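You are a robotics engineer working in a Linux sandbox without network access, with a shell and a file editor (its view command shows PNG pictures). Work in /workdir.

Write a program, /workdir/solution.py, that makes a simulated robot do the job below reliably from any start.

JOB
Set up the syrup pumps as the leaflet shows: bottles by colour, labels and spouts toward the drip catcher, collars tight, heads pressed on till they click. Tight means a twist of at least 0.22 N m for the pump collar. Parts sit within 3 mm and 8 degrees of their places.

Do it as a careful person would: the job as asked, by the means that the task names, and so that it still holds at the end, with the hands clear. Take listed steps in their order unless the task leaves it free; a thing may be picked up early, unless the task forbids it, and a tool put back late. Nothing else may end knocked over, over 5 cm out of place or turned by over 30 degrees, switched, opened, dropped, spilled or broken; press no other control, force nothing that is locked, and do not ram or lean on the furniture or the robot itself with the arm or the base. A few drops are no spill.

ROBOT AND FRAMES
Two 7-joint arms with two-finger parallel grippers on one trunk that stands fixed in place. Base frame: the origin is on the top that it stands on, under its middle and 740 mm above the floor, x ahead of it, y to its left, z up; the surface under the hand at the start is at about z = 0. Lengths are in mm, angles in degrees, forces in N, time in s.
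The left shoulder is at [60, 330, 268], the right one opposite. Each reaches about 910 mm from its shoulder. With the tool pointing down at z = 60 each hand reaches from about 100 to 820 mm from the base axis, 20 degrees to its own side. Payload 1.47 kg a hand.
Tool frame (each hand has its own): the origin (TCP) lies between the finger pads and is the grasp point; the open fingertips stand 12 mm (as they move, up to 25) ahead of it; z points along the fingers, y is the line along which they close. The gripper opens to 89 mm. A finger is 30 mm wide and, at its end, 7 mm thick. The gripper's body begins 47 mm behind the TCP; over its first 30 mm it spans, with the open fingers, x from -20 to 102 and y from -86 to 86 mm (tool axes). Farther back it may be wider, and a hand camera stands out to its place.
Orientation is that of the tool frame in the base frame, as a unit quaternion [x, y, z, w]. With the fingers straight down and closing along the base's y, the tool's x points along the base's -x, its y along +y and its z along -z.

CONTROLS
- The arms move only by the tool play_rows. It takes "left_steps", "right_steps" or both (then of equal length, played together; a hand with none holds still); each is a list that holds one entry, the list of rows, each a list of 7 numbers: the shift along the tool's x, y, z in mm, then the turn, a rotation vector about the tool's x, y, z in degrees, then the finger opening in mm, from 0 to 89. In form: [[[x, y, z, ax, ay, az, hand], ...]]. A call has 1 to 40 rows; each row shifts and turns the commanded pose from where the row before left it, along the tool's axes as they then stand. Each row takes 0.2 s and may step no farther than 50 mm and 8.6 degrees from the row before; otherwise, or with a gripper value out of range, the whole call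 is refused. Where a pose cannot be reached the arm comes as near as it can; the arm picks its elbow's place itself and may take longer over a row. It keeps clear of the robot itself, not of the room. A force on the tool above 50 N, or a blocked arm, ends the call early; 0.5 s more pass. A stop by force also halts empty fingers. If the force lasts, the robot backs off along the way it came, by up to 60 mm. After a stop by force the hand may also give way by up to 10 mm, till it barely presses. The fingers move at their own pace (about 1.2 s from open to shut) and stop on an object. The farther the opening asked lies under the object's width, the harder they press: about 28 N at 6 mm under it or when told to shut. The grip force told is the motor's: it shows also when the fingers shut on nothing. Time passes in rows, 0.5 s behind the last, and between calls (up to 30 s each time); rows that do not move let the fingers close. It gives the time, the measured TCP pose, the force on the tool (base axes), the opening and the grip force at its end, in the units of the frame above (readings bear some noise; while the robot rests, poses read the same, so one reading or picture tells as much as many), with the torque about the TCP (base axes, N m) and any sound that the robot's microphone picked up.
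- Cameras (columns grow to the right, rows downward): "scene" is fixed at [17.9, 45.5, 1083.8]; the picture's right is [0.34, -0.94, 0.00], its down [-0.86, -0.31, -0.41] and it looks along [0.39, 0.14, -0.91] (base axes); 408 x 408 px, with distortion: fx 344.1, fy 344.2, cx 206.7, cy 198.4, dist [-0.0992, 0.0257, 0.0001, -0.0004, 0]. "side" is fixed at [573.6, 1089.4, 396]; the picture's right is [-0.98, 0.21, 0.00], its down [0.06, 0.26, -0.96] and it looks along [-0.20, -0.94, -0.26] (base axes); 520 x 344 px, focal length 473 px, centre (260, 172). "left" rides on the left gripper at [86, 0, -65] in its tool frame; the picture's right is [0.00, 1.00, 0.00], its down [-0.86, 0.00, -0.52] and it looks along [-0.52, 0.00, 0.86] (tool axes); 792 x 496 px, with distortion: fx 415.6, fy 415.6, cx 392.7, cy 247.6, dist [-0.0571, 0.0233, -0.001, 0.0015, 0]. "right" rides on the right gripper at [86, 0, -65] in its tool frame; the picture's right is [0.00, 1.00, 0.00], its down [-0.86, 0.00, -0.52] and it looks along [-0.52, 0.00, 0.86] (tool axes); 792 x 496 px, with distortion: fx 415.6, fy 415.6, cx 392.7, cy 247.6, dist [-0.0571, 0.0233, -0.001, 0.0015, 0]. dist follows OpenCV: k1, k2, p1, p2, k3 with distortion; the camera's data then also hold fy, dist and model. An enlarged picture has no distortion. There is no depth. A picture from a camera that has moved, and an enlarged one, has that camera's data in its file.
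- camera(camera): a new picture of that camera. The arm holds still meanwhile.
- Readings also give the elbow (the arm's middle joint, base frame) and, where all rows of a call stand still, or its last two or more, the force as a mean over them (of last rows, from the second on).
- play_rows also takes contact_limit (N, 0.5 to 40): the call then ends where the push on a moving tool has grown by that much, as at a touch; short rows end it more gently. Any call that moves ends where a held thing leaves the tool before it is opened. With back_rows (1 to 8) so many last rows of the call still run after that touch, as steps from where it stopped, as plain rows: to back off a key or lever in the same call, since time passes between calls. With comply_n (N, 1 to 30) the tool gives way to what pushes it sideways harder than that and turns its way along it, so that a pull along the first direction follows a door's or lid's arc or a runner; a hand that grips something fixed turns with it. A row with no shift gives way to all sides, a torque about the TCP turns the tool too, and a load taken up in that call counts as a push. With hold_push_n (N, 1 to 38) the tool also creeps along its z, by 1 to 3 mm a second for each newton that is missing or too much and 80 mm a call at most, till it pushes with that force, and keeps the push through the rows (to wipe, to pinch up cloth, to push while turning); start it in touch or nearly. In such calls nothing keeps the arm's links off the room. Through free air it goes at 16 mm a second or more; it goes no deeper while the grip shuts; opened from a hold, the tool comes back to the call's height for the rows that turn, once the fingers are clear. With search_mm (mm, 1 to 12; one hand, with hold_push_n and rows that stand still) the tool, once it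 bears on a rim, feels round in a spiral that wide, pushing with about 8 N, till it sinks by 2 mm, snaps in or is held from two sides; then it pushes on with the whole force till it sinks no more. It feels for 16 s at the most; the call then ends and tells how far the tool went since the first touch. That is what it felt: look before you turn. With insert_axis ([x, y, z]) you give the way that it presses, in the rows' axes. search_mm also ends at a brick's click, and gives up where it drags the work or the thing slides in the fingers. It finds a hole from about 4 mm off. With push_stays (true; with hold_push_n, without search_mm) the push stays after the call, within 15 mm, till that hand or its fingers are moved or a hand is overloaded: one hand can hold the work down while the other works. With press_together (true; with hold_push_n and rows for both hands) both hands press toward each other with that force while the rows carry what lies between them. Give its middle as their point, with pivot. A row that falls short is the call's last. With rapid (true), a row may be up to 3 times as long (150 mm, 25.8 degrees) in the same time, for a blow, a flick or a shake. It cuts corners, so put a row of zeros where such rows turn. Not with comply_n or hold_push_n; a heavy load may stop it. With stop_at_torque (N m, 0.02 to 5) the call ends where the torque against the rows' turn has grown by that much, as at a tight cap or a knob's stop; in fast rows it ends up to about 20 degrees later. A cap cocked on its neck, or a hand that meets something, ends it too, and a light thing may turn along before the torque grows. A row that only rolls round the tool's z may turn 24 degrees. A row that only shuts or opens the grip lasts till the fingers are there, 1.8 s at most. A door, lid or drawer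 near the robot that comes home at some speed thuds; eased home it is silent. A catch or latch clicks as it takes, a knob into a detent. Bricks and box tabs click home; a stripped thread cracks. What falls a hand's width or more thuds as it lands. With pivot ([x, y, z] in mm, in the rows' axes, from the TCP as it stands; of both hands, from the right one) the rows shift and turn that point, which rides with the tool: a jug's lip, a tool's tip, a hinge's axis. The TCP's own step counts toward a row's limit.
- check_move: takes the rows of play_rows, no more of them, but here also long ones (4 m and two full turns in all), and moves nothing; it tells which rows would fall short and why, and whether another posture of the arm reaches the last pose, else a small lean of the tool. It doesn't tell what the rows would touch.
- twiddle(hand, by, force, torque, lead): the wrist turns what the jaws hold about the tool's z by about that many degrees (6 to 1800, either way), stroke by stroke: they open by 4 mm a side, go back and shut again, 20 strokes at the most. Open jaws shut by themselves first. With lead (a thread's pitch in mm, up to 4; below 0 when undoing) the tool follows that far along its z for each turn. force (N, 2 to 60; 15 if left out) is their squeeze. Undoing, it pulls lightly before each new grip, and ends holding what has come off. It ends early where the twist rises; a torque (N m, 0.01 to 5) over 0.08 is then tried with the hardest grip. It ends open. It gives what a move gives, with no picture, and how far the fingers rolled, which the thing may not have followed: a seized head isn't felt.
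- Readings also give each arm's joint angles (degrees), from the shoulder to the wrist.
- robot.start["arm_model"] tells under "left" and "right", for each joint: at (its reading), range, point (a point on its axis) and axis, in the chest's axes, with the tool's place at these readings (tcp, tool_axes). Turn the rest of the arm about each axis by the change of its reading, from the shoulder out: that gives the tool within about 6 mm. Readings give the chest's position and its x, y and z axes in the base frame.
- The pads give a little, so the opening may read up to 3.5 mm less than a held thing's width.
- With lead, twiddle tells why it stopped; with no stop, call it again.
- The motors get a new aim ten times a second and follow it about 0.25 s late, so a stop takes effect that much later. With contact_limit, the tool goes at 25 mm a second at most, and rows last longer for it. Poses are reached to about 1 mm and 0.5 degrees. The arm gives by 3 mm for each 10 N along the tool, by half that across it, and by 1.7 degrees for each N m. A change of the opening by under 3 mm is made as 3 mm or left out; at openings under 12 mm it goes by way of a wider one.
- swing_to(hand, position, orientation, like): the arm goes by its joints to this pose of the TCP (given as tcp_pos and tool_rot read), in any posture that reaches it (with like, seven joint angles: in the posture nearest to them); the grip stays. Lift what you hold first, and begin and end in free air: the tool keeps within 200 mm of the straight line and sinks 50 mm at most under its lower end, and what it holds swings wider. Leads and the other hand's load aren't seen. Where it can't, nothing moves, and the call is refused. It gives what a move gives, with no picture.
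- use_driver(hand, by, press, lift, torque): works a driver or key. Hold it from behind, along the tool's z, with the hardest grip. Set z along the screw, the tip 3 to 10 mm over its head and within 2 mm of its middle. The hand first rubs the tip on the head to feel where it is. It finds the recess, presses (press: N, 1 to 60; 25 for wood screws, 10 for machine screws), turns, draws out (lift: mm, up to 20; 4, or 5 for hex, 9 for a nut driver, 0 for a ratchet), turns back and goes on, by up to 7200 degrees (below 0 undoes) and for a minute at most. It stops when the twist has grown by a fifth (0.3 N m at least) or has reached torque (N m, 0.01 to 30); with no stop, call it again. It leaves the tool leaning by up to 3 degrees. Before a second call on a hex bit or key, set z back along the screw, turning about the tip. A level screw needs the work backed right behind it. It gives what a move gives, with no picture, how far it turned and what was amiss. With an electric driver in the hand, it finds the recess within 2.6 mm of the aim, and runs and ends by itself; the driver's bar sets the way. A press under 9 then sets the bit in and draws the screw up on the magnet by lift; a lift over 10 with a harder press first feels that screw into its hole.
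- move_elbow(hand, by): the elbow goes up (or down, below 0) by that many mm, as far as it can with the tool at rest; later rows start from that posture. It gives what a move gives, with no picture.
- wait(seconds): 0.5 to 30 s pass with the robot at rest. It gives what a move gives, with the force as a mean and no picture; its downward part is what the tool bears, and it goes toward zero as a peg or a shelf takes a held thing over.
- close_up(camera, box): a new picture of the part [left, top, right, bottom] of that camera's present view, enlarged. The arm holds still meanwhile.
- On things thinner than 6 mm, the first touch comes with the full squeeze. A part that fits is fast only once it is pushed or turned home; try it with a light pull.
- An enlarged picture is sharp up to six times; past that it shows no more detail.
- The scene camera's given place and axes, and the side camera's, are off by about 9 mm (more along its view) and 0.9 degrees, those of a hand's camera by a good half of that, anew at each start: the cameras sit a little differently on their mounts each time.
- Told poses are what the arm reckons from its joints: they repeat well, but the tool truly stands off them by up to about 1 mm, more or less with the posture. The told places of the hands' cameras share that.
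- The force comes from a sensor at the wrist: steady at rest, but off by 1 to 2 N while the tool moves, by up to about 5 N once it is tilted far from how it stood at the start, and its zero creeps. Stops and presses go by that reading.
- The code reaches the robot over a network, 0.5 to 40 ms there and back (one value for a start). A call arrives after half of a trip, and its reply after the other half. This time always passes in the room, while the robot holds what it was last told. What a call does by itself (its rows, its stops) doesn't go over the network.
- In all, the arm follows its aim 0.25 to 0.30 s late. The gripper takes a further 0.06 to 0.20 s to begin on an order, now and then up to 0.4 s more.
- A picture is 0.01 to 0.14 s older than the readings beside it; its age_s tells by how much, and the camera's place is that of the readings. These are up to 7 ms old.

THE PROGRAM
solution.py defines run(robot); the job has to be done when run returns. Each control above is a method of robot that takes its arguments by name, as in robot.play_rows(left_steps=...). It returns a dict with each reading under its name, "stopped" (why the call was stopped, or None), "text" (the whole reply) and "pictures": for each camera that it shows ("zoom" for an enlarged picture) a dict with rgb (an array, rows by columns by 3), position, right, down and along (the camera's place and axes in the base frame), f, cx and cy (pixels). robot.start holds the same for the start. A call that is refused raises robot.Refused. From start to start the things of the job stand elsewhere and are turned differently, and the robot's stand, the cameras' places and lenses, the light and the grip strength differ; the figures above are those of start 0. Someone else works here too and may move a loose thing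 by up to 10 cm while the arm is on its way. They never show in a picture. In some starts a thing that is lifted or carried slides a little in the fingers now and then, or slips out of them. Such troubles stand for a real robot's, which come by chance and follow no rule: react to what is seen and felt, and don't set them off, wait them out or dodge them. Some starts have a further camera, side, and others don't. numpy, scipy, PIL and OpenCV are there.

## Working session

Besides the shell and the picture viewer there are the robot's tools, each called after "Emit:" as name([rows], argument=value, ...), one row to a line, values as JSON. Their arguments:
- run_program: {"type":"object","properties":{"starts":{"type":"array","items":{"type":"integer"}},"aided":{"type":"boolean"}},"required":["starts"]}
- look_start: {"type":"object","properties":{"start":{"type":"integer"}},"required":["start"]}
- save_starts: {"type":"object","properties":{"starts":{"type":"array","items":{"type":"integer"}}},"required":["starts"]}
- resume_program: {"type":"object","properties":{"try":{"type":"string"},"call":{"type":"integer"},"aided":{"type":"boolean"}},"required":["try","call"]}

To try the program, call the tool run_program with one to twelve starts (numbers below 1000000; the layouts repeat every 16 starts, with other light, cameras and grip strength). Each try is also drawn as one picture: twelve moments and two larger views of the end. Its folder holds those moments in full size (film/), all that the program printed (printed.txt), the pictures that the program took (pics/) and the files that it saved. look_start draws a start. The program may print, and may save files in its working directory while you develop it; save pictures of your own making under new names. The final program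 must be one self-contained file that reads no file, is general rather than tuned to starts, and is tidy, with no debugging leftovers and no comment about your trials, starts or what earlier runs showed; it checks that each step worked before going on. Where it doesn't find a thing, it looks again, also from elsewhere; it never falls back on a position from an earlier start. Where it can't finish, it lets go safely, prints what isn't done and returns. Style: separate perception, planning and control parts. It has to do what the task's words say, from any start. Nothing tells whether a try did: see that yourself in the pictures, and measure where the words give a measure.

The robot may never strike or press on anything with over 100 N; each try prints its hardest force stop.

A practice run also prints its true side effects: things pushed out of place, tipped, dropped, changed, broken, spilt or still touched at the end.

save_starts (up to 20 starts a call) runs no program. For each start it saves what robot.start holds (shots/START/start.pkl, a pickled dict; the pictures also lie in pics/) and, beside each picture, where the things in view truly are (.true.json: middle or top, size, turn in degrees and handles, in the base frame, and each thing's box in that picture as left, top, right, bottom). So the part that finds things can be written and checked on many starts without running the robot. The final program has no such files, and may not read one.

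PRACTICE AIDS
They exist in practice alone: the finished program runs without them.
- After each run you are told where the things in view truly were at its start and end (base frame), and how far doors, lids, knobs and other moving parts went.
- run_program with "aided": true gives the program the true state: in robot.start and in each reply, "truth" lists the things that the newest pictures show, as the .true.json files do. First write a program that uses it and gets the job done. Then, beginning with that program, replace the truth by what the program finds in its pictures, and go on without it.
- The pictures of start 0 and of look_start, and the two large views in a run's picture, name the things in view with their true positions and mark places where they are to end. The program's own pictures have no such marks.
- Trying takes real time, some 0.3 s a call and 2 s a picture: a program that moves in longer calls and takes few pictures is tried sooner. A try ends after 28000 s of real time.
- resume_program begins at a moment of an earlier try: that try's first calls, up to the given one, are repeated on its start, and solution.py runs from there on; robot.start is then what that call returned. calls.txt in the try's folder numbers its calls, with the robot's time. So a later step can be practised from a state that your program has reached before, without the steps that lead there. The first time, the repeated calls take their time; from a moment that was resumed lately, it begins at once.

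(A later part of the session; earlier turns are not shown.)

```bash
cd /workdir; cat src/a_geometry.py src/b_models.py
```

```text
"""Sets up the syrup station as its leaflet shows.

The parts of this file: geometry, models of the things, perception, planning,
control, and the job itself. Lengths are in mm, angles in degrees, forces in N.
A pose is a 4 x 4 matrix.
"""
import collections
import itertools
from dataclasses import dataclass, field, replace
from functools import cached_property

import cv2
import numpy as np
from scipy import ndimage
from scipy.optimize import least_squares
from scipy.spatial.transform import Rotation
from scipy.stats import qmc


# =============================================================================
# Geometry
# =============================================================================

UP = np.array([0.0, 0.0, 1.0])
inverse = np.linalg.inv
length = np.linalg.norm


def unit(vectors):
    vectors = np.asarray(vectors, float)
    return vectors / np.maximum(length(vectors, axis=-1, keepdims=True), 1e-9)


def twist(x=0.0, y=0.0, z=0.0, about_x=0.0, about_y=0.0, about_z=0.0):
    """The pose of a shift and a rotation vector."""
    pose = np.eye(4)
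    pose[:3, :3] = cv2.Rodrigues(np.radians([about_x, about_y, about_z], dtype=float))[0]
    pose[:3, 3] = x, y, z
    return pose


def untwist(pose):
    """The shift and the rotation vector of a pose."""
    return np.r_[pose[:3, 3], Rotation.from_matrix(pose[:3, :3]).as_rotvec(degrees=True)]


def upright(x, y, z=0.0, yaw=0.0):
    return twist(x, y, z, about_z=yaw)


def raised(pose, by):
    return twist(z=by) @ pose


def mapped(pose, points):
    return np.asarray(points, float) @ pose[:3, :3].T + pose[:3, 3]


def heading(vector):
    return np.degrees(np.arctan2(vector[1], vector[0]))


def direction(yaw):
    return np.array([np.cos(np.radians(yaw)), np.sin(np.radians(yaw)), 0.0])


def yaw_of(pose):
    return heading(pose[:3, 0])


def tilt_of(pose):
    return np.degrees(np.arccos(np.clip(pose[2, 2], -1.0, 1.0)))


def wrapped(angle, period=360.0):
    return (angle + period / 2) % period - period / 2


def apart(first, second):
    """The level distance between two poses."""
    return length(first[:2, 3] - second[:2, 3])


def lattice(*axes):
    """All combinations of the values on the axes, one to a row."""
    return np.stack(np.meshgrid(*axes, indexing="ij"), -1).reshape(-1, len(axes)).astype(float)


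def spaced(low, high, step):
    return np.linspace(low, high, int(np.ceil(abs(high - low) / step)) + 1)


# =============================================================================
# Models of the things
# =============================================================================
# An edge sample is a row of seven numbers: a point, the direction across the
# edge toward its outside, and a sign: 1 if the outside is the brighter side,
# -1 if it is the darker one, 0 if it may be either.

def samples(points, outward, sign):
    points = np.atleast_2d(points)
    return np.c_[points, np.broadcast_to(outward, points.shape), np.full(len(points), sign)]


def between(start, end, step):
    count = max(1, int(length(np.subtract(end, start)) / step))
    return np.asarray(start) + np.outer((np.arange(count) + 0.5) / count, np.subtract(end, start))


def spokes(count):
    angles = np.arange(count) * 2 * np.pi / count
    return np.c_[np.cos(angles), np.sin(angles), np.zeros(count)]


class Line:
    """A straight edge that shows on a surface."""

    def __init__(self, start, end, outward, sign=0, step=6.0):
        self.points, self.sign = between(start, end, step), sign
        self.outward = np.asarray(outward, float)
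        self.along = unit(np.subtract(end, start))

    def edges(self, eye):
        across = unit(np.cross(self.along, eye - self.points))
        return samples(self.points, across * np.sign(across @ self.outward)[:, None], self.sign)


class Ring:
    """A level circle that shows on a surface."""

    def __init__(self, radius, z, sign=0, count=36):
        self.outward, self.sign = spokes(count), sign
        self.points = self.outward * radius + UP * z

    def edges(self, eye):
        across = unit(np.cross(np.cross(UP, self.outward), eye - self.points))
        side = np.sign(np.sum(across * self.outward, axis=1))
        return samples(self.points, across * side[:, None], self.sign)


def frame(xs, ys, z, sign=0, step=6.0):
    """The four lines of a level rectangle: low y, high y, low x, high x."""
    lines = [Line((xs[0] + 2, y, z), (xs[1] - 2, y, z), (0, out, 0), sign, step)
             for y, out in zip(ys, (-1, 1))]
    return lines + [Line((x, ys[0] + 2, z), (x, ys[1] - 2, z), (out, 0, 0), sign, min(step, 5.0))
                    for x, out in zip(xs, (-1, 1))]


class Block:
    """A box with rounded edges."""

    def __init__(self, xs, ys, zs, bevel=0.0, sign=0, step=4.0):
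        low, high = np.array([xs, ys, zs], float).T
        self.middle, self.half = (low + high) / 2, (high - low) / 2 - bevel
        self.bevel, self.sign, self.step = bevel, sign, step

    def distance(self, points):
        over = np.abs(points - self.middle) - self.half
        return length(np.maximum(over, 0), axis=-1) + np.minimum(over.max(-1), 0) - self.bevel

    def surface(self, step):
        axes = [spaced(-half, half, step) for half in self.half + 0.7 * self.bevel]
        points = lattice(*axes)
        return points[(np.abs(points) >= np.abs(points).max(0) - 1e-6).any(1)] + self.middle

    def edges(self, eye):
        """The outline as seen from the eye."""
        found = [np.zeros((0, 7))]
        for axis, first, second in itertools.product(range(3), (-1, 1), (-1, 1)):
            along, one, other = np.roll(np.eye(3), -axis, axis=0) * [[1], [first], [second]]
            middle = self.middle + (one + other) * self.half
            points = between(middle - along * self.half, middle + along * self.half, self.step)
            sight = eye - middle
            if (sight @ one > 0) != (sight @ other > 0):
                across = unit(np.cross(along, sight))
                across *= np.sign(across @ (one + other))
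                found.append(samples(points + across * self.bevel, across, self.sign))
        return np.vstack(found)


class Lathe:
    """A solid of revolution about z. Its profile lists (radius, z) from the bottom up."""

    def __init__(self, profile, sign=0, step=2.0):
        self.profile = np.array([(0, profile[0][1]), *profile, (0, profile[-1][1])], float)
        self.sign, self.step = sign, step
        self.sides = np.diff(self.profile, axis=0)
        self.normals = unit(self.sides[:, ::-1] * [1, -1])

    def distance(self, points):
        radius, z = length(points[..., :2], axis=-1), points[..., 2]
        offset = np.stack([radius, z], -1)[..., None, :] - self.profile[:-1]
        share = np.clip(np.sum(offset * self.sides, -1) / np.sum(self.sides ** 2, -1), 0, 1)
        gap = length(offset - share[..., None] * self.sides, axis=-1).min(-1)
        inside = radius < np.interp(z, self.profile[:, 1], self.profile[:, 0], left=0, right=0)
        return np.where(inside, -gap, gap)

    def surface(self, step):
        corners = self.profile[1:-1]
        rings = [*corners, *(point for pair in itertools.pairwise(corners)
                             if length(pair[1] - pair[0]) > step for point in between(*pair, step))]
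        return np.vstack([spokes(max(6, int(7 * radius / step))) * radius + UP * z for radius, z in rings])

    def edges(self, eye):
        """The outline as seen from the eye: parts of the rims, and lines down the sides."""
        found = [np.zeros((0, 7))]
        for (radius, z), below, above in zip(self.profile[1:-1], self.normals, self.normals[1:]):
            if below[0] * above[1] - below[1] * above[0] <= 0:
                continue
            rim = Ring(radius, z, count=max(16, int(6.3 * radius / self.step)))
            sight = eye - rim.points
            faces = [rim.outward * normal[0] + UP * normal[1] for normal in (below, above)]
            turned = (np.sum(faces[0] * sight, 1) > 0) != (np.sum(faces[1] * sight, 1) > 0)
            across = unit(np.cross(np.cross(UP, rim.outward), sight))
            across *= np.sign(np.sum(across * (faces[0] + faces[1]), 1))[:, None]
            found.append(samples(rim.points, across, self.sign)[turned])
        for start, end, normal in zip(self.profile, self.profile[1:], self.normals):
            if end[1] - start[1] < 1.5 * self.step:
                continue
            cosine = (start[0] - normal[1] / normal[0] * (eye[2] - start[1])) / max(length(eye[:2]), 1e-6)
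            if abs(cosine) < 1:
                for side in (-1, 1):
                    spoke = direction(heading(eye) + side * np.degrees(np.arccos(cosine)))
                    points = between(spoke * start[0] + UP * start[1], spoke * end[0] + UP * end[1], self.step)
                    found.append(samples(points, spoke * normal[0] + UP * normal[1], self.sign))
        return np.vstack(found)


class Posed:
    """A solid or a shape, set at a pose within another shape."""

    def __init__(self, inner, pose):
        self.inner, self.pose, self.back = inner, pose, inverse(pose)

    def distance(self, points):
        return self.inner.distance(mapped(self.back, points))

    def surface(self, step):
        return mapped(self.pose, self.inner.surface(step))

    def edges(self, eye):
        edges = self.inner.edges(mapped(self.back, eye))
        return np.c_[mapped(self.pose, edges[:, :3]), edges[:, 3:6] @ self.pose[:3, :3].T, edges[:, 6]]


class Shape:
    """Solids that take up room, and the edges by which the whole is known in a picture."""

    def __init__(self, solids, marks=(), outlined=True):
        self.solids = list(solids)
        self.features = list(marks) + (self.solids if outlined else [])
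        self.points = self.surface(12.0)
        self.middle = (self.points.min(0) + self.points.max(0)) / 2
        self.radius = length(self.points - self.middle, axis=1).max()
        self.height = self.points[:, 2].max()

    def distance(self, points):
        return np.min([solid.distance(points) for solid in self.solids], axis=0)

    def surface(self, step):
        return np.vstack([solid.surface(step) for solid in self.solids])

    def edges(self, eye):
        return np.vstack([feature.edges(eye) for feature in self.features])


@dataclass(eq=False)
class Thing:
    """A shape at a pose. The parts stand on z = 0 of their own frame and face toward its -y."""
    name: str
    shape: Shape
    pose: np.ndarray
    colour: str = ""

    def at(self, pose):
        return Thing(self.name, self.shape, pose, self.colour)

    def distance(self, points):
        return self.shape.distance(mapped(inverse(self.pose), points))

    @property
    def middle(self):
        return mapped(self.pose, self.shape.middle)

    @property
    def points(self):
        return mapped(self.pose, self.shape.points)


POCKETS_X, POCKET_Y, POCKET_HALF, POCKET_FLOOR, CADDY_TOP = (-85.0, 0.0, 85.0), 32.5, 25.5, 10.0, 34.0
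TRAY_Y, TRAY_FLOOR, TRAY_RIM = -37.5, 8.0, 14.0
LEAFLET_COLOURS = ("red", "green", "orange")

CADDY = Shape(
    [Block((-130, 130), (-72.5, -2.5), (0, TRAY_RIM)), Block((-130, 130), (-2.5, 72.5), (0, CADDY_TOP))],
    [line for x in POCKETS_X for line in frame((x - POCKET_HALF, x + POCKET_HALF),
                                               (POCKET_Y - POCKET_HALF, POCKET_Y + POCKET_HALF), CADDY_TOP, 1, 5.0)]
    + frame((-110.5, 110.5), (TRAY_Y - 25.5, TRAY_Y + 25.5), TRAY_RIM, 1, 9.0)
    + frame((-130, 130), (-2.5, 72.5), CADDY_TOP, 0, 10.0)
    + frame((-130, 130), (-72.5, -2.5), TRAY_RIM, 0, 10.0)[::2]
    + frame((-130, 130), (-72.5, -2.5), TRAY_RIM, 0, 10.0)[3:],
    outlined=False)

SLOT_PITCH, CATCHER_TOP = 210 / 26, 16.6
SLOTS_X = (np.arange(26) - 12.5) * SLOT_PITCH
CATCHER_PAN = Block((-110, 110), (-25, 25), (0, CATCHER_TOP), 1.0, step=8.0)
CATCHER_GRID = frame((-105, 105), (-20, 20), CATCHER_TOP, 0, 8.0)
CATCHER = Shape(
    [CATCHER_PAN],
    CATCHER_GRID
    + [Line((x + side * 1.6, -13, CATCHER_TOP), (x + side * 1.6, 13, CATCHER_TOP), (side, 0, 0), 1, 12.0)
       for x in SLOTS_X for side in (-1, 1)]
    + [Line((x - 1, side * 15.2, CATCHER_TOP), (x + 1, side * 15.2, CATCHER_TOP), (0, side, 0), 1)
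       for x in SLOTS_X for side in (-1, 1)],
    outlined=False)

SHOULDER_Z, NECK_Z = 105.0, 128.0
BOTTLE = Shape([Block((-24.6, 24.6), (-24.6, 24.6), (0, SHOULDER_Z), 3.1), Lathe([(14, SHOULDER_Z), (14, NECK_Z - 0.6)])],
               [Ring(10.35, NECK_Z - 0.6, 1)])

FLANGE_Z, RACK_TOP = 111.0, 128.0
BODY = Shape([Lathe([(3.05, 0), (3.05, 75.5), (9.65, 76.5), (9.65, FLANGE_Z), (13.5, FLANGE_Z), (13.5, 114.4),
                     (7.6, 114.4), (7.6, 127.6), (5.6, 128), (5.6, 161.5), (3.8, 163)])], [Ring(3.8, 163, count=16)])

COLLAR = Shape([Lathe([(18.5, 0), (18.5, 19.3), (18.2, 19.6)], sign=1)], [Ring(8.35, 19.6, 1), Ring(18.2, 19.6)])

SPRING = Shape([Lathe([(10.3, 2), (10.3, 22.9)], step=1.5)])

HEAD = Shape([Lathe([(12.05, 0), (12.05, 20), (16, 20), (16, 25.3), (14, 27.5)], sign=1),
              Block((-4.4, 4.4), (-56.7, -12), (18.1, 24.5), 1.0, sign=1, step=2.5)], [Ring(14, 27.5)])

RACK_X = (-65.0, 0.0, 65.0)
RACK = Shape([Block((-112, 112), (-42, 42), (0, 10)), Block((-112, 112), (-22, 22), (0, RACK_TOP))],
             frame((-112, 112), (-22, 22), RACK_TOP), outlined=False)

LEAFLET_SLANT = twist(z=5, about_x=60)
LEAFLET = Shape([Posed(Block((-210, 210), (0, 300), (-4, 0)), LEAFLET_SLANT), Block((-210, 210), (0, 150), (0, 4)),
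                 Block((-210, 210), (146, 156), (0, 260))],
                [Posed(line, LEAFLET_SLANT) for line in np.delete(frame((-210, 210), (0, 300), 0, -1), 1)],
                outlined=False)

WALL = Shape([Block((-900, 900), (190, 214), (0, 900))])

JAR = Shape([Lathe([(50, 0), (50, 200)], step=6.0)])


def fingertips_ahead(opening):
    """How far the fingertips stand ahead of the TCP."""
    return float(np.interp(opening, [0, 21, 37, 56, 72, 89], [24, 24, 23.2, 20.8, 17, 11.5]))


def finger_solids(opening):
    """The fingers with their links, in the tool's frame."""
    tip, inner = fingertips_ahead(opening), opening / 2
    link_y, link_z = np.interp(opening, [10, 56, 89], [57, 77, 87]), np.interp(opening, [10, 56, 89], [-42, -55, -67])
    pieces = [((-15, 15), (inner, inner + 7), (tip - 40, tip)),
              ((-11, 11), (inner + 7, inner + 13), (tip - 40, tip - 9)),
              ((-18, 18), (inner + 3, inner + 19), (tip - 52, tip - 36)),
              ((-15, 15), (inner + 10, link_y - 14), (link_z - 10, (link_z + tip - 38) / 2 + 6)),
              ((-15, 15), (link_y - 20, link_y), (link_z - 22, link_z + 10))]
    return [Block(xs, sorted(side * np.array(ys)), zs) for xs, ys, zs in pieces for side in (-1, 1)]


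OPEN_FINGERS = Shape(
    finger_solids(88.8)[:2],
    [Line(np.multiply(start, (1, side, 1)), np.multiply(end, (1, side, 1)), np.multiply(outward, (1, side, 1)), 1, step)
     for start, end, outward, step in (((14.5, 47.4, 11.15), (14.5, 50.6, 11.15), (0, 0, 1), 0.3),
                                       ((11, 44.6, 10.8), (-11, 44.6, 10.8), (0, -1, 0), 2.0),
                                       ((-15, 44.8, 7.5), (-15, 44.8, 0.5), (0, -1, 0), 1.0),
                                       ((15, 52.05, 9.5), (15, 52.05, 2.5), (0, 1, 0), 1.0)) for side in (-1, 1)],
    outlined=False)

PALM = [Block((-21, 21), (-52, 52), (-80, -47)), Block((-38, 38), (-52, 52), (-150, -80), 8.0),
        Block((-56, -30), (-18, 18), (-121, -80)), Lathe([(48, -300), (48, -150)])]
CAMERA_MOUNT = [Block((66, 104), (-17, 17), (-86, -47)), Block((38, 80), (-7, 7), (-135, -86))]


POST = Shape([Lathe([(50, 0), (50, 45)]), Lathe([(38, 45), (38, 90)]), Block((-108, 75), (-27, 27), (88, 112), 3.0)])
MAST = Shape([Block((-17, 17), (-17, 17), (0, 700), 8.0)])
ARM_FOOT = Shape([Lathe([(65, 0), (65, 12)]), Lathe([(50, 12), (50, 330)])])
KEPT_FROM_OWN_FOOT = Shape([Lathe([(62, 0), (62, 330)])])
KEPT_FROM_OTHER_ARM = Shape([Lathe([(62, 0), (62, 90), (105, 105), (105, 200), (120, 210), (120, 420), (90, 600)])])
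```

```bash
cd /workdir; cat src/c_vision.py src/d_chart.py
```

```text
# =============================================================================
# Perception: pictures, and fitting a model's edges to them
# =============================================================================

def camera_pose(picture):
    axes = np.c_[picture["right"], picture["down"], picture["along"]]
    pose = np.eye(4)
    pose[:3, :3], pose[:3, 3] = Rotation.from_matrix(axes).as_matrix(), picture["position"]
    return pose


@dataclass(eq=False)
class Mount:
    """How a camera truly sits, as a correction to its told pose."""
    error: np.ndarray = field(default_factory=lambda: np.zeros(6))

    @property
    def known(self):
        return self.error.any()


class View:
    """A picture with its camera, and the things known to stand in its way."""

    def __init__(self, picture, mount, in_the_way=()):
        self.rgb, self.told, self.mount = picture["rgb"], camera_pose(picture), mount
        self.in_the_way = list(in_the_way)
        self.focal = np.array([picture["f"], picture.get("fy", picture["f"])])
        self.centre = np.array([picture["cx"], picture["cy"]])
        self.dist = np.array(picture.get("dist", np.zeros(5)), float)
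        self.size = np.array(self.rgb.shape[1::-1])

    @property
    def pose(self):
        return self.told @ twist(*self.mount.error)

    @property
    def eye(self):
        return self.pose[:3, 3]

    @property
    def matrix(self):
        return np.array([[self.focal[0], 0, self.centre[0]], [0, self.focal[1], self.centre[1]], [0, 0, 1]])

    @cached_property
    def tones(self):
        """The picture on a scale on which its grain is about the same in dark and light."""
        return 16 * np.sqrt(self.rgb.astype(np.float32) + 6)

    @cached_property
    def straightened(self):
        """The tones without the lens's distortion, and a mask of the pixels that nothing known covers."""
        free = np.ones(self.rgb.shape[:2], np.uint8)
        for thing in self.in_the_way:
            for solid in thing.shape.solids:
                points = mapped(thing.pose, solid.surface(6.0))
                points = points[mapped(inverse(self.pose), points)[:, 2] > 20]
                if len(points):
                    cv2.fillConvexPoly(free, cv2.convexHull(self.project(points).astype(np.int32)), 0)
        free = cv2.erode(free, np.ones((25, 25), np.uint8))
        return [cv2.undistort(image, self.matrix, self.dist) for image in (self.tones, free)]

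    def project(self, points):
        local = mapped(inverse(self.pose), points)
        x, y = np.moveaxis(np.clip(local[..., :2] / np.maximum(local[..., 2:], 1e-3), -3, 3), -1, 0)
        k1, k2, p1, p2, k3 = self.dist
        square = x * x + y * y
        gain = 1 + square * (k1 + square * (k2 + square * k3))
        bent = [x * gain + 2 * p1 * x * y + p2 * (square + 2 * x * x),
                y * gain + 2 * p2 * x * y + p1 * (square + 2 * y * y)]
        return np.stack(bent, -1) * self.focal + self.centre

    def rays(self, pixels):
        flat = cv2.undistortPoints(np.asarray(pixels, float).reshape(-1, 1, 2), self.matrix, self.dist)[:, 0]
        return np.c_[flat, np.ones(len(flat))] @ self.pose[:3, :3].T

    def on_level(self, pixels, z):
        rays = self.rays(pixels)
        return self.eye + rays * (z - self.eye[2]) / np.minimum(rays[:, 2:], -1e-3)

    def holds(self, pixels, margin=3):
        return ((pixels > margin) & (pixels < self.size - 1 - margin)).all(-1)

    def sees(self, points, things=()):
        """Which of the points are in the picture and hidden by none of the things."""
        seen = self.holds(self.project(points))
        for thing in (*things, *self.in_the_way):
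            seen[seen] = ~hidden_by(thing, points[seen], self.eye)
        return seen


def hidden_by(thing, points, eye):
    """Follows the lines of sight from the points to the eye; tells which run into the thing."""
    to_local = inverse(thing.pose)
    points, eye = mapped(to_local, points), mapped(to_local, eye)
    ways, ends = unit(eye - points), length(eye - points, axis=1)
    nearest = np.sum((thing.shape.middle - points) * ways, axis=1)
    miss = length(points + ways * nearest[:, None] - thing.shape.middle, axis=1)
    gone, ends = np.maximum(nearest - thing.shape.radius, 0.0), np.minimum(ends, nearest + thing.shape.radius)
    hidden = np.zeros(len(points), bool)
    going = np.flatnonzero((miss < thing.shape.radius + 2) & (gone < ends))
    while len(going):
        gap = thing.shape.distance(points[going] + ways[going] * gone[going, None])
        hidden[going] = gap < -0.3
        gone[going] += np.maximum(gap, 1.5)
        going = going[~hidden[going] & (gone[going] < ends[going])]
    return hidden


def read_pixels(image, pixels):
    """The image's values at pixel places of any array shape."""
    flat = pixels.reshape(-1, 2).astype(np.float32)
    padded = np.zeros((-(-len(flat) // 1024) * 1024 + 1024, 2), np.float32)
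    padded[:len(flat)] = flat
    values = cv2.remap(image, padded.reshape(-1, 1024, 2), None, cv2.INTER_LINEAR, borderMode=cv2.BORDER_REPLICATE)
    return values.reshape(-1, *image.shape[2:])[:len(flat)].reshape(*pixels.shape[:-1], *image.shape[2:])


class Outline:
    """The visible edge samples of a thing in one view, and what the picture shows across them."""

    def __init__(self, view, thing, others=()):
        edges = thing.shape.edges(mapped(inverse(thing.pose), view.eye))
        edges = edges[view.sees(mapped(thing.pose, edges[:, :3]), [thing, *others])]
        self.view, self.local, self.signs = view, edges[:, :3], edges[:, 6]
        points, outward = mapped(thing.pose, self.local), edges[:, 3:6] @ thing.pose[:3, :3].T
        self.pixels = view.project(points)
        along = unit(view.project(points + 0.1 * unit(np.cross(outward, view.eye - points))) - self.pixels)
        across = (view.project(points + 0.1 * outward) - self.pixels) * 10
        self.normals = unit(across - along * np.sum(across * along, 1, keepdims=True))
        self.scale = view.focal[0] / length(view.eye - thing.middle)

    def __len__(self):
        return len(self.local)

    def offsets(self, pose):
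        """How far the samples move across their edges, in pixels, if the thing is at this pose."""
        return np.sum((self.view.project(mapped(pose, self.local)) - self.pixels) * self.normals, axis=1)

    def profiles(self, reach):
        """Offsets out to the reach, and how clear an edge (0 to 1) each sample has at each."""
        step = max(0.5, reach / 80)
        blur = max(1.0, step, min(0.2 * self.scale, 1.6)) / step
        count, spare = int(np.ceil(reach / step)), int(5 * blur)
        offsets = np.arange(-count - spare, count + spare + 1) * step
        along = self.normals[:, ::-1] * [1, -1] * np.clip(0.35 * self.scale, 0.7, 2.0)
        pixels = (self.pixels[:, None, None] + offsets[:, None, None] * self.normals[:, None, None]
                  + np.arange(-2, 3)[:, None] * along[:, None, None])
        tones = read_pixels(self.view.tones, pixels).mean(2)
        slope = ndimage.gaussian_filter1d(tones, blur, axis=1, order=1) * blur * 2.5
        contrast = np.sqrt(np.mean(slope ** 2, axis=2))
        contrast *= slope.sum(2) * self.signs[:, None] >= 0
        contrast = np.maximum(contrast - 0.7 * ndimage.gaussian_filter1d(contrast, 4 * blur, axis=1), 0)
        clear = contrast / (contrast + 6) * self.view.holds(pixels[:, :, 2], 1)
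        return offsets[spare:-spare], clear[:, spare:-spare]

    def nearest_edges(self, reach):
        """For each sample, the offset of the clearest edge within the reach, and how clear it is."""
        offsets, clear = self.profiles(reach + 1)
        peaks = (clear[:, 1:-1] >= clear[:, :-2]) & (clear[:, 1:-1] > clear[:, 2:])
        liking = peaks * clear[:, 1:-1] * (1 - 0.35 * (offsets[1:-1] / (reach + 1)) ** 2)
        rows, best = np.arange(len(self)), liking.argmax(1) + 1
        before, here, after = (clear[rows, best + side] / (1 - clear[rows, best + side]) for side in (-1, 0, 1))
        part = 0.5 * (before - after) / np.minimum(before - 2 * here + after, -1e-6)
        found = liking.max(1) > 0
        return np.where(found, offsets[best] + part * (offsets[1] - offsets[0]), 0), clear[rows, best] * found


@dataclass
class Match:
    """Where a thing was found, the share of its edge samples that show there, and their number."""
    pose: np.ndarray
    share: float
    count: int

    def good(self, share=0.55, count=20):
        return self.share >= share and self.count >= count


SCATTER = 2 * qmc.Sobol(6, seed=0).random(8192) - 1
CLEAR_EDGE = 0.3


class Fitter:
    """Moves a thing in the axes of a frame till its edges lie on those in the views."""

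    def __init__(self, thing, views, others=(), axes=None):
        self.thing, self.views, self.others = thing, views, [other for other in others if other is not thing]
        self.axes = thing.pose if axes is None else axes
        self.held = inverse(self.axes) @ thing.pose
        self.change = np.zeros(6)

    def pose(self, change):
        return self.axes @ twist(*change) @ self.held

    def outlines(self):
        moved = self.thing.at(self.pose(self.change))
        return [outline for view in self.views if len(outline := Outline(view, moved, self.others))]

    def slopes(self, outline):
        return np.stack([outline.offsets(self.pose(self.change + 0.1 * axis)) * 10 for axis in np.eye(6)], 1)

    def search(self, spread):
        """Jumps to the best of many changes scattered within the spread."""
        free = np.count_nonzero(spread)
        count = {1: 128, 2: 1024, 3: 4096}.get(free, 8192)
        changes = np.zeros((count, 6))
        changes[1:, spread > 0] = SCATTER[1:count, :free] * spread[spread > 0]
        scores = -0.01 * np.sum((changes / np.maximum(spread, 1e-6)) ** 2, axis=1)
        for outline in self.outlines():
            moves = (self.slopes(outline) @ changes.T).astype(np.float32)
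            offsets, clear = outline.profiles(np.abs(moves).max() + 1)
            step = offsets[1] - offsets[0]
            gap = 1.7 * moves.std() / count ** (1 / free) / step
            clear = ndimage.maximum_filter1d(clear, 2 * int(0.7 * gap) + 1, axis=1)
            clear = ndimage.gaussian_filter1d(clear, max(0.5 * gap, 0.5), axis=1)
            scores += np.take_along_axis(clear, np.rint((moves - offsets[0]) / step).astype(int), 1).sum(0)
        self.change = self.change + changes[scores.argmax()]

    def settle(self, slack, reach):
        """One robust least-squares step toward the nearest edges; slack is how far each axis may be off."""
        slopes, misses, weights = [np.zeros((0, 6))], [np.zeros(0)], [np.zeros(0)]
        for outline in self.outlines():
            within = max(1.5, reach * outline.scale)
            offsets, clear = outline.nearest_edges(within)
            slopes.append(self.slopes(outline) / within)
            misses.append(offsets / within)
            weights.append(clear * (clear > CLEAR_EDGE / 2))
        slopes, misses, weights = np.vstack(slopes), np.concatenate(misses), np.concatenate(weights)
        stiffness, step = 1 / np.maximum(slack, 1e-4) ** 2, np.zeros(6)
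        for _ in range(8):
            trust = weights / (1 + ((misses - slopes @ step) / 0.35) ** 2)
            step = np.linalg.solve(slopes.T * trust @ slopes + np.diag(stiffness),
                                   slopes.T * trust @ misses - stiffness * self.change)
        self.change = self.change + step

    def match(self):
        shown = [np.zeros(0, bool)]
        for outline in self.outlines():
            within = max(1.2, 0.5 * outline.scale)
            offsets, clear = outline.nearest_edges(within)
            shown.append((clear > CLEAR_EDGE) & (np.abs(offsets) < within))
        shown = np.concatenate(shown)
        return Match(self.pose(self.change), float(shown.sum() / max(len(shown), 1)), len(shown))


def fit(thing, views, spread, slack=(0,) * 6, others=(), axes=None):
    """Finds the thing within the spread (three shifts, three turns) of its pose; it may also give by the slack."""
    spread, matches = np.array(spread, float), []
    for shares in ((), (1.0, 0.3) if spread[:3].max() < 8 else (1.0, 0.35, 0.12)):
        fitter = Fitter(thing, views, others, axes)
        for share in shares:
            fitter.search(spread * share)
        for reach in (1.0, 0.6, 0.4):
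            fitter.settle(np.maximum(spread, slack), reach)
        matches.append(fitter.match())
    return max(matches, key=lambda match: match.share)


def calibrate(mount, views, caddy, spread, others=(), close_view=None):
    """Finds the mount's error from several views of the caddy; returns the caddy's match.

    A view of the open fingers, posed in the tool's frame, pins down the camera's place.
    """
    seen_at = [fit(caddy, [view], (spread, spread, spread, 0, 0, spread / 6), (0, 0, 0, 1.5, 1.5, 0), others)
               for view in views]
    pairs = [(view, found.pose) for view, found in zip(views, seen_at) if found.good(0.45, 60)]
    if len(pairs) < 3:
        return Match(caddy.pose, 0.0, 0)
    guess = np.r_[mount.error, caddy.pose[:2, 3], 0.0, yaw_of(caddy.pose)]
    expected = np.array([6, 6, 8, 1, 1, 1, 1e4, 1e4, 1 if close_view else 0.01, 1e4])
    for reach, close_reach in ((1.5, 0), (2.5, 10), (2.0, 4), (1.5, 2)):
        outlines = [Outline(view, caddy.at(pose), others) for view, pose in pairs]
        edges = [outline.nearest_edges(reach) for outline in outlines]
        if close_view and close_reach:
            fingers = Outline(close_view, Thing("fingers", OPEN_FINGERS, np.eye(4)))
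            finger_edges = fingers.nearest_edges(close_reach)

        def misses(values):
            mount.error = values[:6]
            pose = upright(*values[6:])
            found = [(outline.offsets(pose) - offsets) * clear for outline, (offsets, clear) in zip(outlines, edges)]
            if close_view and close_reach:
                found += [(fingers.offsets(np.eye(4)) - finger_edges[0]) * finger_edges[1]] * 12
            return np.concatenate([*found, values / expected])

        guess = least_squares(misses, guess, loss="soft_l1", f_scale=0.3).x
        mount.error = guess[:6]
        pairs = [(view, upright(*guess[6:])) for view, _ in pairs]
    return Fitter(caddy.at(upright(*guess[6:])), [view for view, _ in pairs], others).match()


# =============================================================================
# Perception: searching the table
# =============================================================================

TABLE_LOW, TABLE_HIGH = np.array([-180.0, -500.0]), np.array([1130.0, 820.0])


class Chart:
    """The table seen from above: a level grid on which pictures are laid. Columns run along x, rows along y."""

    def __init__(self, views, step, low=TABLE_LOW, high=TABLE_HIGH):
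        self.views, self.step, self.low = views, step, np.asarray(low, float)
        self.size = tuple(int(count) for count in (np.asarray(high) - low) / step)

    def places(self, cells):
        """The level places of cells given as (column, row)."""
        return self.low + np.asarray(cells, float) * self.step

    def layers(self, z):
        """Each view laid on the level z, and the cells that it shows."""
        to_world = np.array([[self.step, 0, self.low[0]], [0, self.step, self.low[1]], [0, 0, z], [0, 0, 1]])
        for view in self.views:
            tones, free = view.straightened
            warp = view.matrix @ inverse(view.pose)[:3] @ to_world
            blur = 0.4 * self.step * view.focal[0] / (view.eye[2] - z)
            laid = [cv2.warpPerspective(image, warp, self.size, flags=cv2.INTER_LINEAR | cv2.WARP_INVERSE_MAP)
                    for image in (cv2.GaussianBlur(tones, None, blur), free)]
            yield laid[0], cv2.erode(laid[1], np.ones((5, 5), np.uint8))

    def mean(self, z, measure):
        """The mean over the views of a measure of each layer; it counts less where few views show the cell."""
        total, count = 0.0, 0.3
        for tones, shown in self.layers(z):
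            total, count = total + measure(tones) * shown, count + shown.astype(np.float32)
        return total / count

    def search(self, outline, z, yaws, most):
        """The poses, best first, at which edges on the level z run like those of the outline."""
        field = self.mean(z, edge_directions)
        best, turns = np.full(field.shape, -1.0, np.float32), np.zeros(field.shape)
        half = int(length(outline[:, :2], axis=1).max() / self.step) + 4
        for yaw in yaws:
            points, normals = (outline[:, first:first + 3] @ twist(about_z=yaw)[:3, :3].T for first in (0, 3))
            kernel = np.zeros((2 * half + 1,) * 2, complex)
            columns, rows = np.rint(points[:, :2] / self.step + half).astype(int).T
            np.add.at(kernel, (rows, columns), (normals[:, 0] + 1j * normals[:, 1]) ** 2 / len(points))
            score = sum(cv2.filter2D(part(field).astype(np.float32), -1, ndimage.gaussian_filter(part(kernel), 0.6))
                        for part in (np.real, np.imag))
            turns[score > best] = yaw
            best = np.maximum(best, score)
        rows, columns = np.nonzero((best == ndimage.maximum_filter(best, int(30 / self.step))) & (best > 0.12))
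        order = np.argsort(-best[rows, columns])[:most]
        return [upright(*self.places((column, row)), 0, turns[row, column])
                for row, column in zip(rows[order], columns[order])]


def edge_directions(tones):
    """Complex numbers with twice the angle of each edge's normal; their size is near 1 on a clear edge."""
    slopes = cv2.Scharr(tones, -1, 1, 0, scale=1 / 16) + 1j * cv2.Scharr(tones, -1, 0, 1, scale=1 / 16)
    return np.mean(slopes ** 2, axis=2) / (np.mean(np.abs(slopes) ** 2, axis=2) + 9.0 ** 2)


def top_outline(shape, z):
    """The edge samples that lie about on the level z, as seen from above."""
    edges = shape.edges(UP * 5000)
    edges = edges[np.abs(edges[:, 2] - z) < 4]
    edges[:, 3:6] = unit(edges[:, 3:6] * [1, 1, 0])
    return edges
```

```bash
cd /workdir; cat src/d_survey.py
```

```text
def line_with_ends(half):
    """The outline of a lone straight edge; an edge that runs on beyond its ends matches it badly."""
    ends = [samples(between((side * (half + 10), 0, 0), (side * (half + 100), 0, 0), 6), (1, 0, 0), 0)
            for side in (-1, 1)]
    return np.vstack([samples(between((-half, 0, 0), (half, 0, 0), 6), (0, 1, 0), 0), *ends])


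def turns(*angles):
    return tuple(twist(about_z=angle) for angle in angles)


@dataclass(frozen=True)
class Sought:
    """How a kind of thing is searched for on the chart and then confirmed in the views."""
    shape: Shape
    level: float
    step: float             # of the chart
    yaws: tuple             # tried on the chart
    spread: tuple           # tried in the views
    share: float            # of its edge samples that must show there
    guesses: tuple = turns(0)       # poses that the chart cannot tell apart
    outline: np.ndarray = None      # if not that of the shape's top

    def candidates(self, views, foot, most):
        outline = top_outline(self.shape, self.level) if self.outline is None else self.outline
        return [raised(pose, foot) for pose in Chart(views, self.step).search(outline, foot + self.level, self.yaws, most)]


SOUGHT = {
    "leaflet": Sought(LEAFLET, 5.0, 4.0, range(0, 180, 2), (25, 6, 0, 0, 0, 1.5), 0.8, turns(0, 180),
                      line_with_ends(210)),
    "jar": Sought(JAR, 0.0, 4.0, (0,), (10, 10, 0, 0, 0, 0), 0.56, outline=samples(spokes(40) * 50, spokes(40), 0)),
    "caddy": Sought(CADDY, CADDY_TOP, 4.0, range(0, 360, 3), (6, 6, 0, 0, 0, 3), 0.55),
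    "rack": Sought(RACK, RACK_TOP, 4.0, range(0, 180, 3), (6, 5, 0, 0, 0, 3), 0.55),
    "bottle": Sought(BOTTLE, NECK_Z - 1, 1.5, (0,), (2, 2, 0, 0, 0, 17), 0.5, turns(0, 30, 60)),
    "catcher": Sought(CATCHER, CATCHER_TOP, 2.5, range(0, 180, 3), (3.5, 3, 0, 0, 0, 2.5), 0.55,
                      tuple(twist(x=slots * SLOT_PITCH) for slots in (0, -1, 1))),
    "head": Sought(HEAD, 25.0, 2.0, range(0, 360, 10), (3, 3, 0, 0, 0, 8), 0.5),
    "collar": Sought(COLLAR, 19.4, 1.5, (0,), (2, 2, 0, 0, 0, 0), 0.55),
    "spring": Sought(SPRING, 21.0, 1.5, (0,), (2, 2, 0, 0, 0, 0), 0.5),
}


def best_views(views, thing, others, most):
    """The views that show the thing best: much of it, and from near by."""
    points = mapped(thing.pose, thing.shape.points[::max(1, len(thing.shape.points) // 40)])
    points = points[points[:, 2] >= np.median(points[:, 2])]
    worth = np.array([view.sees(points, others).mean() ** 2 / length(view.eye - thing.middle) for view in views])
    return [views[index] for index in np.argsort(-worth)[:most] if worth[index] > 0]


def confirm(thing, views, spread, others, guesses=turns(0)):
    """The thing's best match near its pose, in the views that show it best."""
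    near = best_views(views, thing, others, 4)
    return max((fit(thing.at(thing.pose @ guess), near, spread, others=others) for guess in guesses),
               key=lambda match: match.share)


def overlaps(thing, others):
    """Whether the thing would stand in the room that another takes up."""
    points = mapped(thing.pose, (thing.shape.points + thing.shape.middle) / 2)
    return any(other.distance(points).min() < 0 for other in others
               if length(other.middle - thing.middle) < other.shape.radius + thing.shape.radius)


def find(name, count, views, others, foot=0.0):
    """Up to so many things of a kind that stand at the foot's height, clear of the others."""
    sought, matches, found = SOUGHT[name], [], []
    for pose in sought.candidates(views, foot, 24):
        thing = Thing(name, sought.shape, pose)
        if not overlaps(thing, others):
            matches.append(confirm(thing, views, sought.spread, others, sought.guesses))
        if len(matches) >= count + 2 and sum(match.good(sought.share) for match in matches) >= count:
            break
    NOTE(name, [round(match.share, 2) for match in matches])
    for match in sorted(matches, key=lambda match: -match.share):
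        thing = Thing(name, sought.shape, match.pose)
        if len(found) < count and match.good(sought.share) and not overlaps(thing, others + found):
            found.append(thing)
    return found


def bodies_in(rack, views, others):
    hung = [Thing("body", BODY, rack.pose @ twist(x, 0, RACK_TOP - FLANGE_Z)) for x in RACK_X]
    matches = [confirm(body, views, (3, 3, 0, 0, 0, 0), [rack, *others]) for body in hung]
    NOTE("bodies", [round(match.share, 2) for match in matches])
    return [body.at(match.pose) for body, match in zip(hung, matches) if match.good(0.55)]


HUES = {"red": 0.0, "orange": 30.0, "green": 130.0}


def colours_on(views, pose, patch, normal, others):
    """For each view that shows a flat patch, given in the pose's frame: its colours, and how large it shows."""
    points, normal = mapped(pose, patch), pose[:3, :3] @ normal
    for view in views:
        sight = view.eye - points.mean(0)
        if (facing := unit(sight) @ normal) > 0.15 and view.sees(points, others).mean() > 0.9:
            yield read_pixels(view.rgb, view.project(points)) + 4.0, facing * 400 / length(sight)


def hue_of(views, pose, patch, normal, others):
    """The patch's hue, or None where no view shows it."""
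    tints = [size * (colours / colours.sum(1, keepdims=True)).mean(0) @ np.exp(2j * np.pi * np.arange(3) / 3)
             for colours, size in colours_on(views, pose, patch, normal, others)]
    return float(np.angle(sum(tints), deg=True)) if tints else None


def name_hues(hues, names):
    """Deals out the colours' names to the hues, each at most once."""
    return min(itertools.permutations(names, len(hues)),
               key=lambda order: sum(wrapped(hue - HUES[name]) ** 2 for hue, name in zip(hues, order)))


TAGS = [lattice(x + spaced(-24, 24, 4), [-2.6], (20, 24, 28)) for x in POCKETS_X]
LABEL_PATCHES = np.array([lattice((-14, -12, 12, 14), [-25.2], (72, 76, 80, 84)),     # paper beside the label's dot
                          lattice((-3, -1, 1, 3), [-25.2], (74, 76, 78, 80)),         # the dot
                          lattice((-12, -4, 4, 12), [-25.2], (94, 96, 98, 100))])     # the bottle above the label
FACES = (0, 90, 180, 270)


def pocket_colours(caddy, views, others):
    """The colours of the pockets' tags, or None where the views leave them open."""
    hues = [hue_of(views, caddy.pose, tag, (0, -1, 0), others) for tag in TAGS]
    NOTE("tags", hues)
    return None if None in hues else name_hues(hues, HUES)


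def labelled_faces(bottle, views, others):
    """For each face that the views show, by its turn, how much paler the label's place is than its surroundings."""
    faces = {}
    for turn in FACES:
        shown = list(colours_on(views, bottle.pose @ twist(about_z=turn), LABEL_PATCHES.reshape(-1, 3), (0, -1, 0),
                                others))
        if shown and max(size for _, size in shown) > 0.2:
            pale = np.log([np.median(colours.min(1).reshape(3, -1), axis=1) for colours, _ in shown])
            faces[turn] = np.average(pale[:, 0] - pale[:, 1:].max(1), weights=[size ** 2 for _, size in shown])
    NOTE("label", bottle.colour, {turn: round(float(pale), 2) for turn, pale in faces.items()})
    return faces


def label_turn(faces):
    """The turn that brings a bottle's -y side onto its label, or None where that is still open."""
    if faces and max(faces.values()) > 0.3:
        return max(faces, key=faces.get)
    unseen = [turn for turn in FACES if turn not in faces]
    return unseen[0] if len(unseen) == 1 else None


# =============================================================================
# Perception: what stands where on the table
# =============================================================================

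SHOULDERS = {"left": np.array([60.0, 330.0, 268.0]), "right": np.array([60.0, -330.0, 268.0])}
TRUNK = [Thing("post", POST, np.eye(4)), Thing("mast", MAST, twist(-5, 0, 105, about_y=-13))]
ROBOT = [*TRUNK, *(Thing("arm", ARM_FOOT, upright(*shoulder[:2])) for shoulder in SHOULDERS.values())]

SEATS_Z = {"bottle": POCKET_FLOOR, "body": POCKET_FLOOR + NECK_Z - FLANGE_Z, "collar": 125.0, "spring": 144.6,
           "head": 170.0}
SLOTS = [("catcher", 1), *itertools.product(SEATS_Z, (1, 0, 2))]


def seat(name, pocket):
    """A part's place in the caddy's frame."""
    if name == "catcher":
        return upright(0, TRAY_Y, TRAY_FLOOR)
    return upright(POCKETS_X[pocket], POCKET_Y, SEATS_Z[name])


class Bench:
    """What is known to be on the table. Placed parts are kept by their slot, a name and a pocket."""

    def __init__(self):
        self.caddy, self.loose, self.fixtures, self.placed = None, [], [], {}
        self.colours = None

    def things(self, *without):
        """All that takes up room, but for these."""
        known = [self.caddy, *self.placed.values(), *self.loose, *self.fixtures]
        return [thing for thing in known if thing is not None and thing not in without]

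    def place_of(self, name, pocket):
        return self.caddy.pose @ seat(name, pocket)

    def stack(self, pocket):
        return [part for (name, where), part in self.placed.items() if where == pocket and name != "catcher"]

    def wanted(self, name):
        return sum(slot[0] == name and slot not in self.placed for slot in SLOTS)

    def missing(self):
        return [name for name in ("catcher", *SEATS_Z)
                if sum(part.name == name for part in self.loose) < self.wanted(name)]

    def station(self):
        """The caddy with all that is in it, as one thing."""
        back = inverse(self.caddy.pose)
        parts = [Posed(part.shape, back @ part.pose) for part in (self.caddy, *self.placed.values())]
        return Thing("station", Shape(parts), self.caddy.pose)

    def move_station(self, pose):
        change = pose @ inverse(self.caddy.pose)
        for part in (self.caddy, *self.placed.values()):
            part.pose = change @ part.pose

    def find_caddy(self, views):
        """Finds the caddy, and with it how the camera sits. Tells whether it did."""
        for pose in SOUGHT["caddy"].candidates(views, 0.0, 4):
            caddy = Thing("caddy", CADDY, pose)
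            views[0].mount.error = np.zeros(6)
            match = calibrate(views[0].mount, best_views(views, caddy, [], 6), caddy, 18.0)
            NOTE("caddy", match, views[0].mount.error)
            if match.good(0.72):
                self.caddy = caddy.at(upright(*match.pose[:2, 3], 0, yaw_of(match.pose)))
                return True
        return False

    def find_station(self, views):
        """Finds the caddy anew, with whatever is in it. Tells whether it did."""
        station = self.station()
        best = confirm(station, views, (5, 5, 0, 0, 0, 2), ROBOT)
        if not best.good(0.65):
            guesses = SOUGHT["caddy"].candidates(views, 0.0, 4)
            guesses += [catcher.pose @ twist(about_z=turn) @ twist(y=-TRAY_Y, z=-TRAY_FLOOR) for turn in (0, 180)
                        for catcher in find("catcher", 1, views, ROBOT, TRAY_FLOOR)]
            best = max([best, *(confirm(station.at(pose), views, (6, 6, 0, 0, 0, 3), ROBOT) for pose in guesses)],
                       key=lambda match: match.share)
        NOTE("station", best)
        if best.good(0.55):
            self.move_station(best.pose)
        return best.good(0.55)

    def take_stock(self, views):
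        """Finds the leaflet, the rack and all loose parts."""
        if not any(thing.name == "wall" for thing in self.fixtures):
            self.fixtures = find("leaflet", 1, views, [self.caddy, *ROBOT])
            self.fixtures += [Thing("wall", WALL, leaflet.pose) for leaflet in self.fixtures]
            self.fixtures += find("jar", 1, views, self.things() + ROBOT)
        self.loose, self.fixtures = [], [thing for thing in self.fixtures if thing.name != "rack"]
        racks = {rack: bodies_in(rack, views, self.things()) for rack in find("rack", 2, views, self.things() + ROBOT)}
        if racks:
            rack = max(racks, key=lambda rack: len(racks[rack]))
            self.fixtures.append(rack)
            self.loose += racks[rack]
        for name in ("bottle", "catcher", "head", "collar", "spring"):
            if self.wanted(name):
                self.loose += find(name, self.wanted(name), views, self.things() + ROBOT)
        bottles = [part for part in self.loose if part.name == "bottle"]
        hues = [hue_of(views, bottle.pose, spokes(16) * 19 + UP * SHOULDER_Z, UP, []) or 0.0 for bottle in bottles]
        free = set(HUES) - {part.colour for part in self.placed.values()}
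        for bottle, colour in zip(bottles, name_hues(hues, free)):
            bottle.colour = colour
        NOTE("stock", self.loose, self.fixtures)
```

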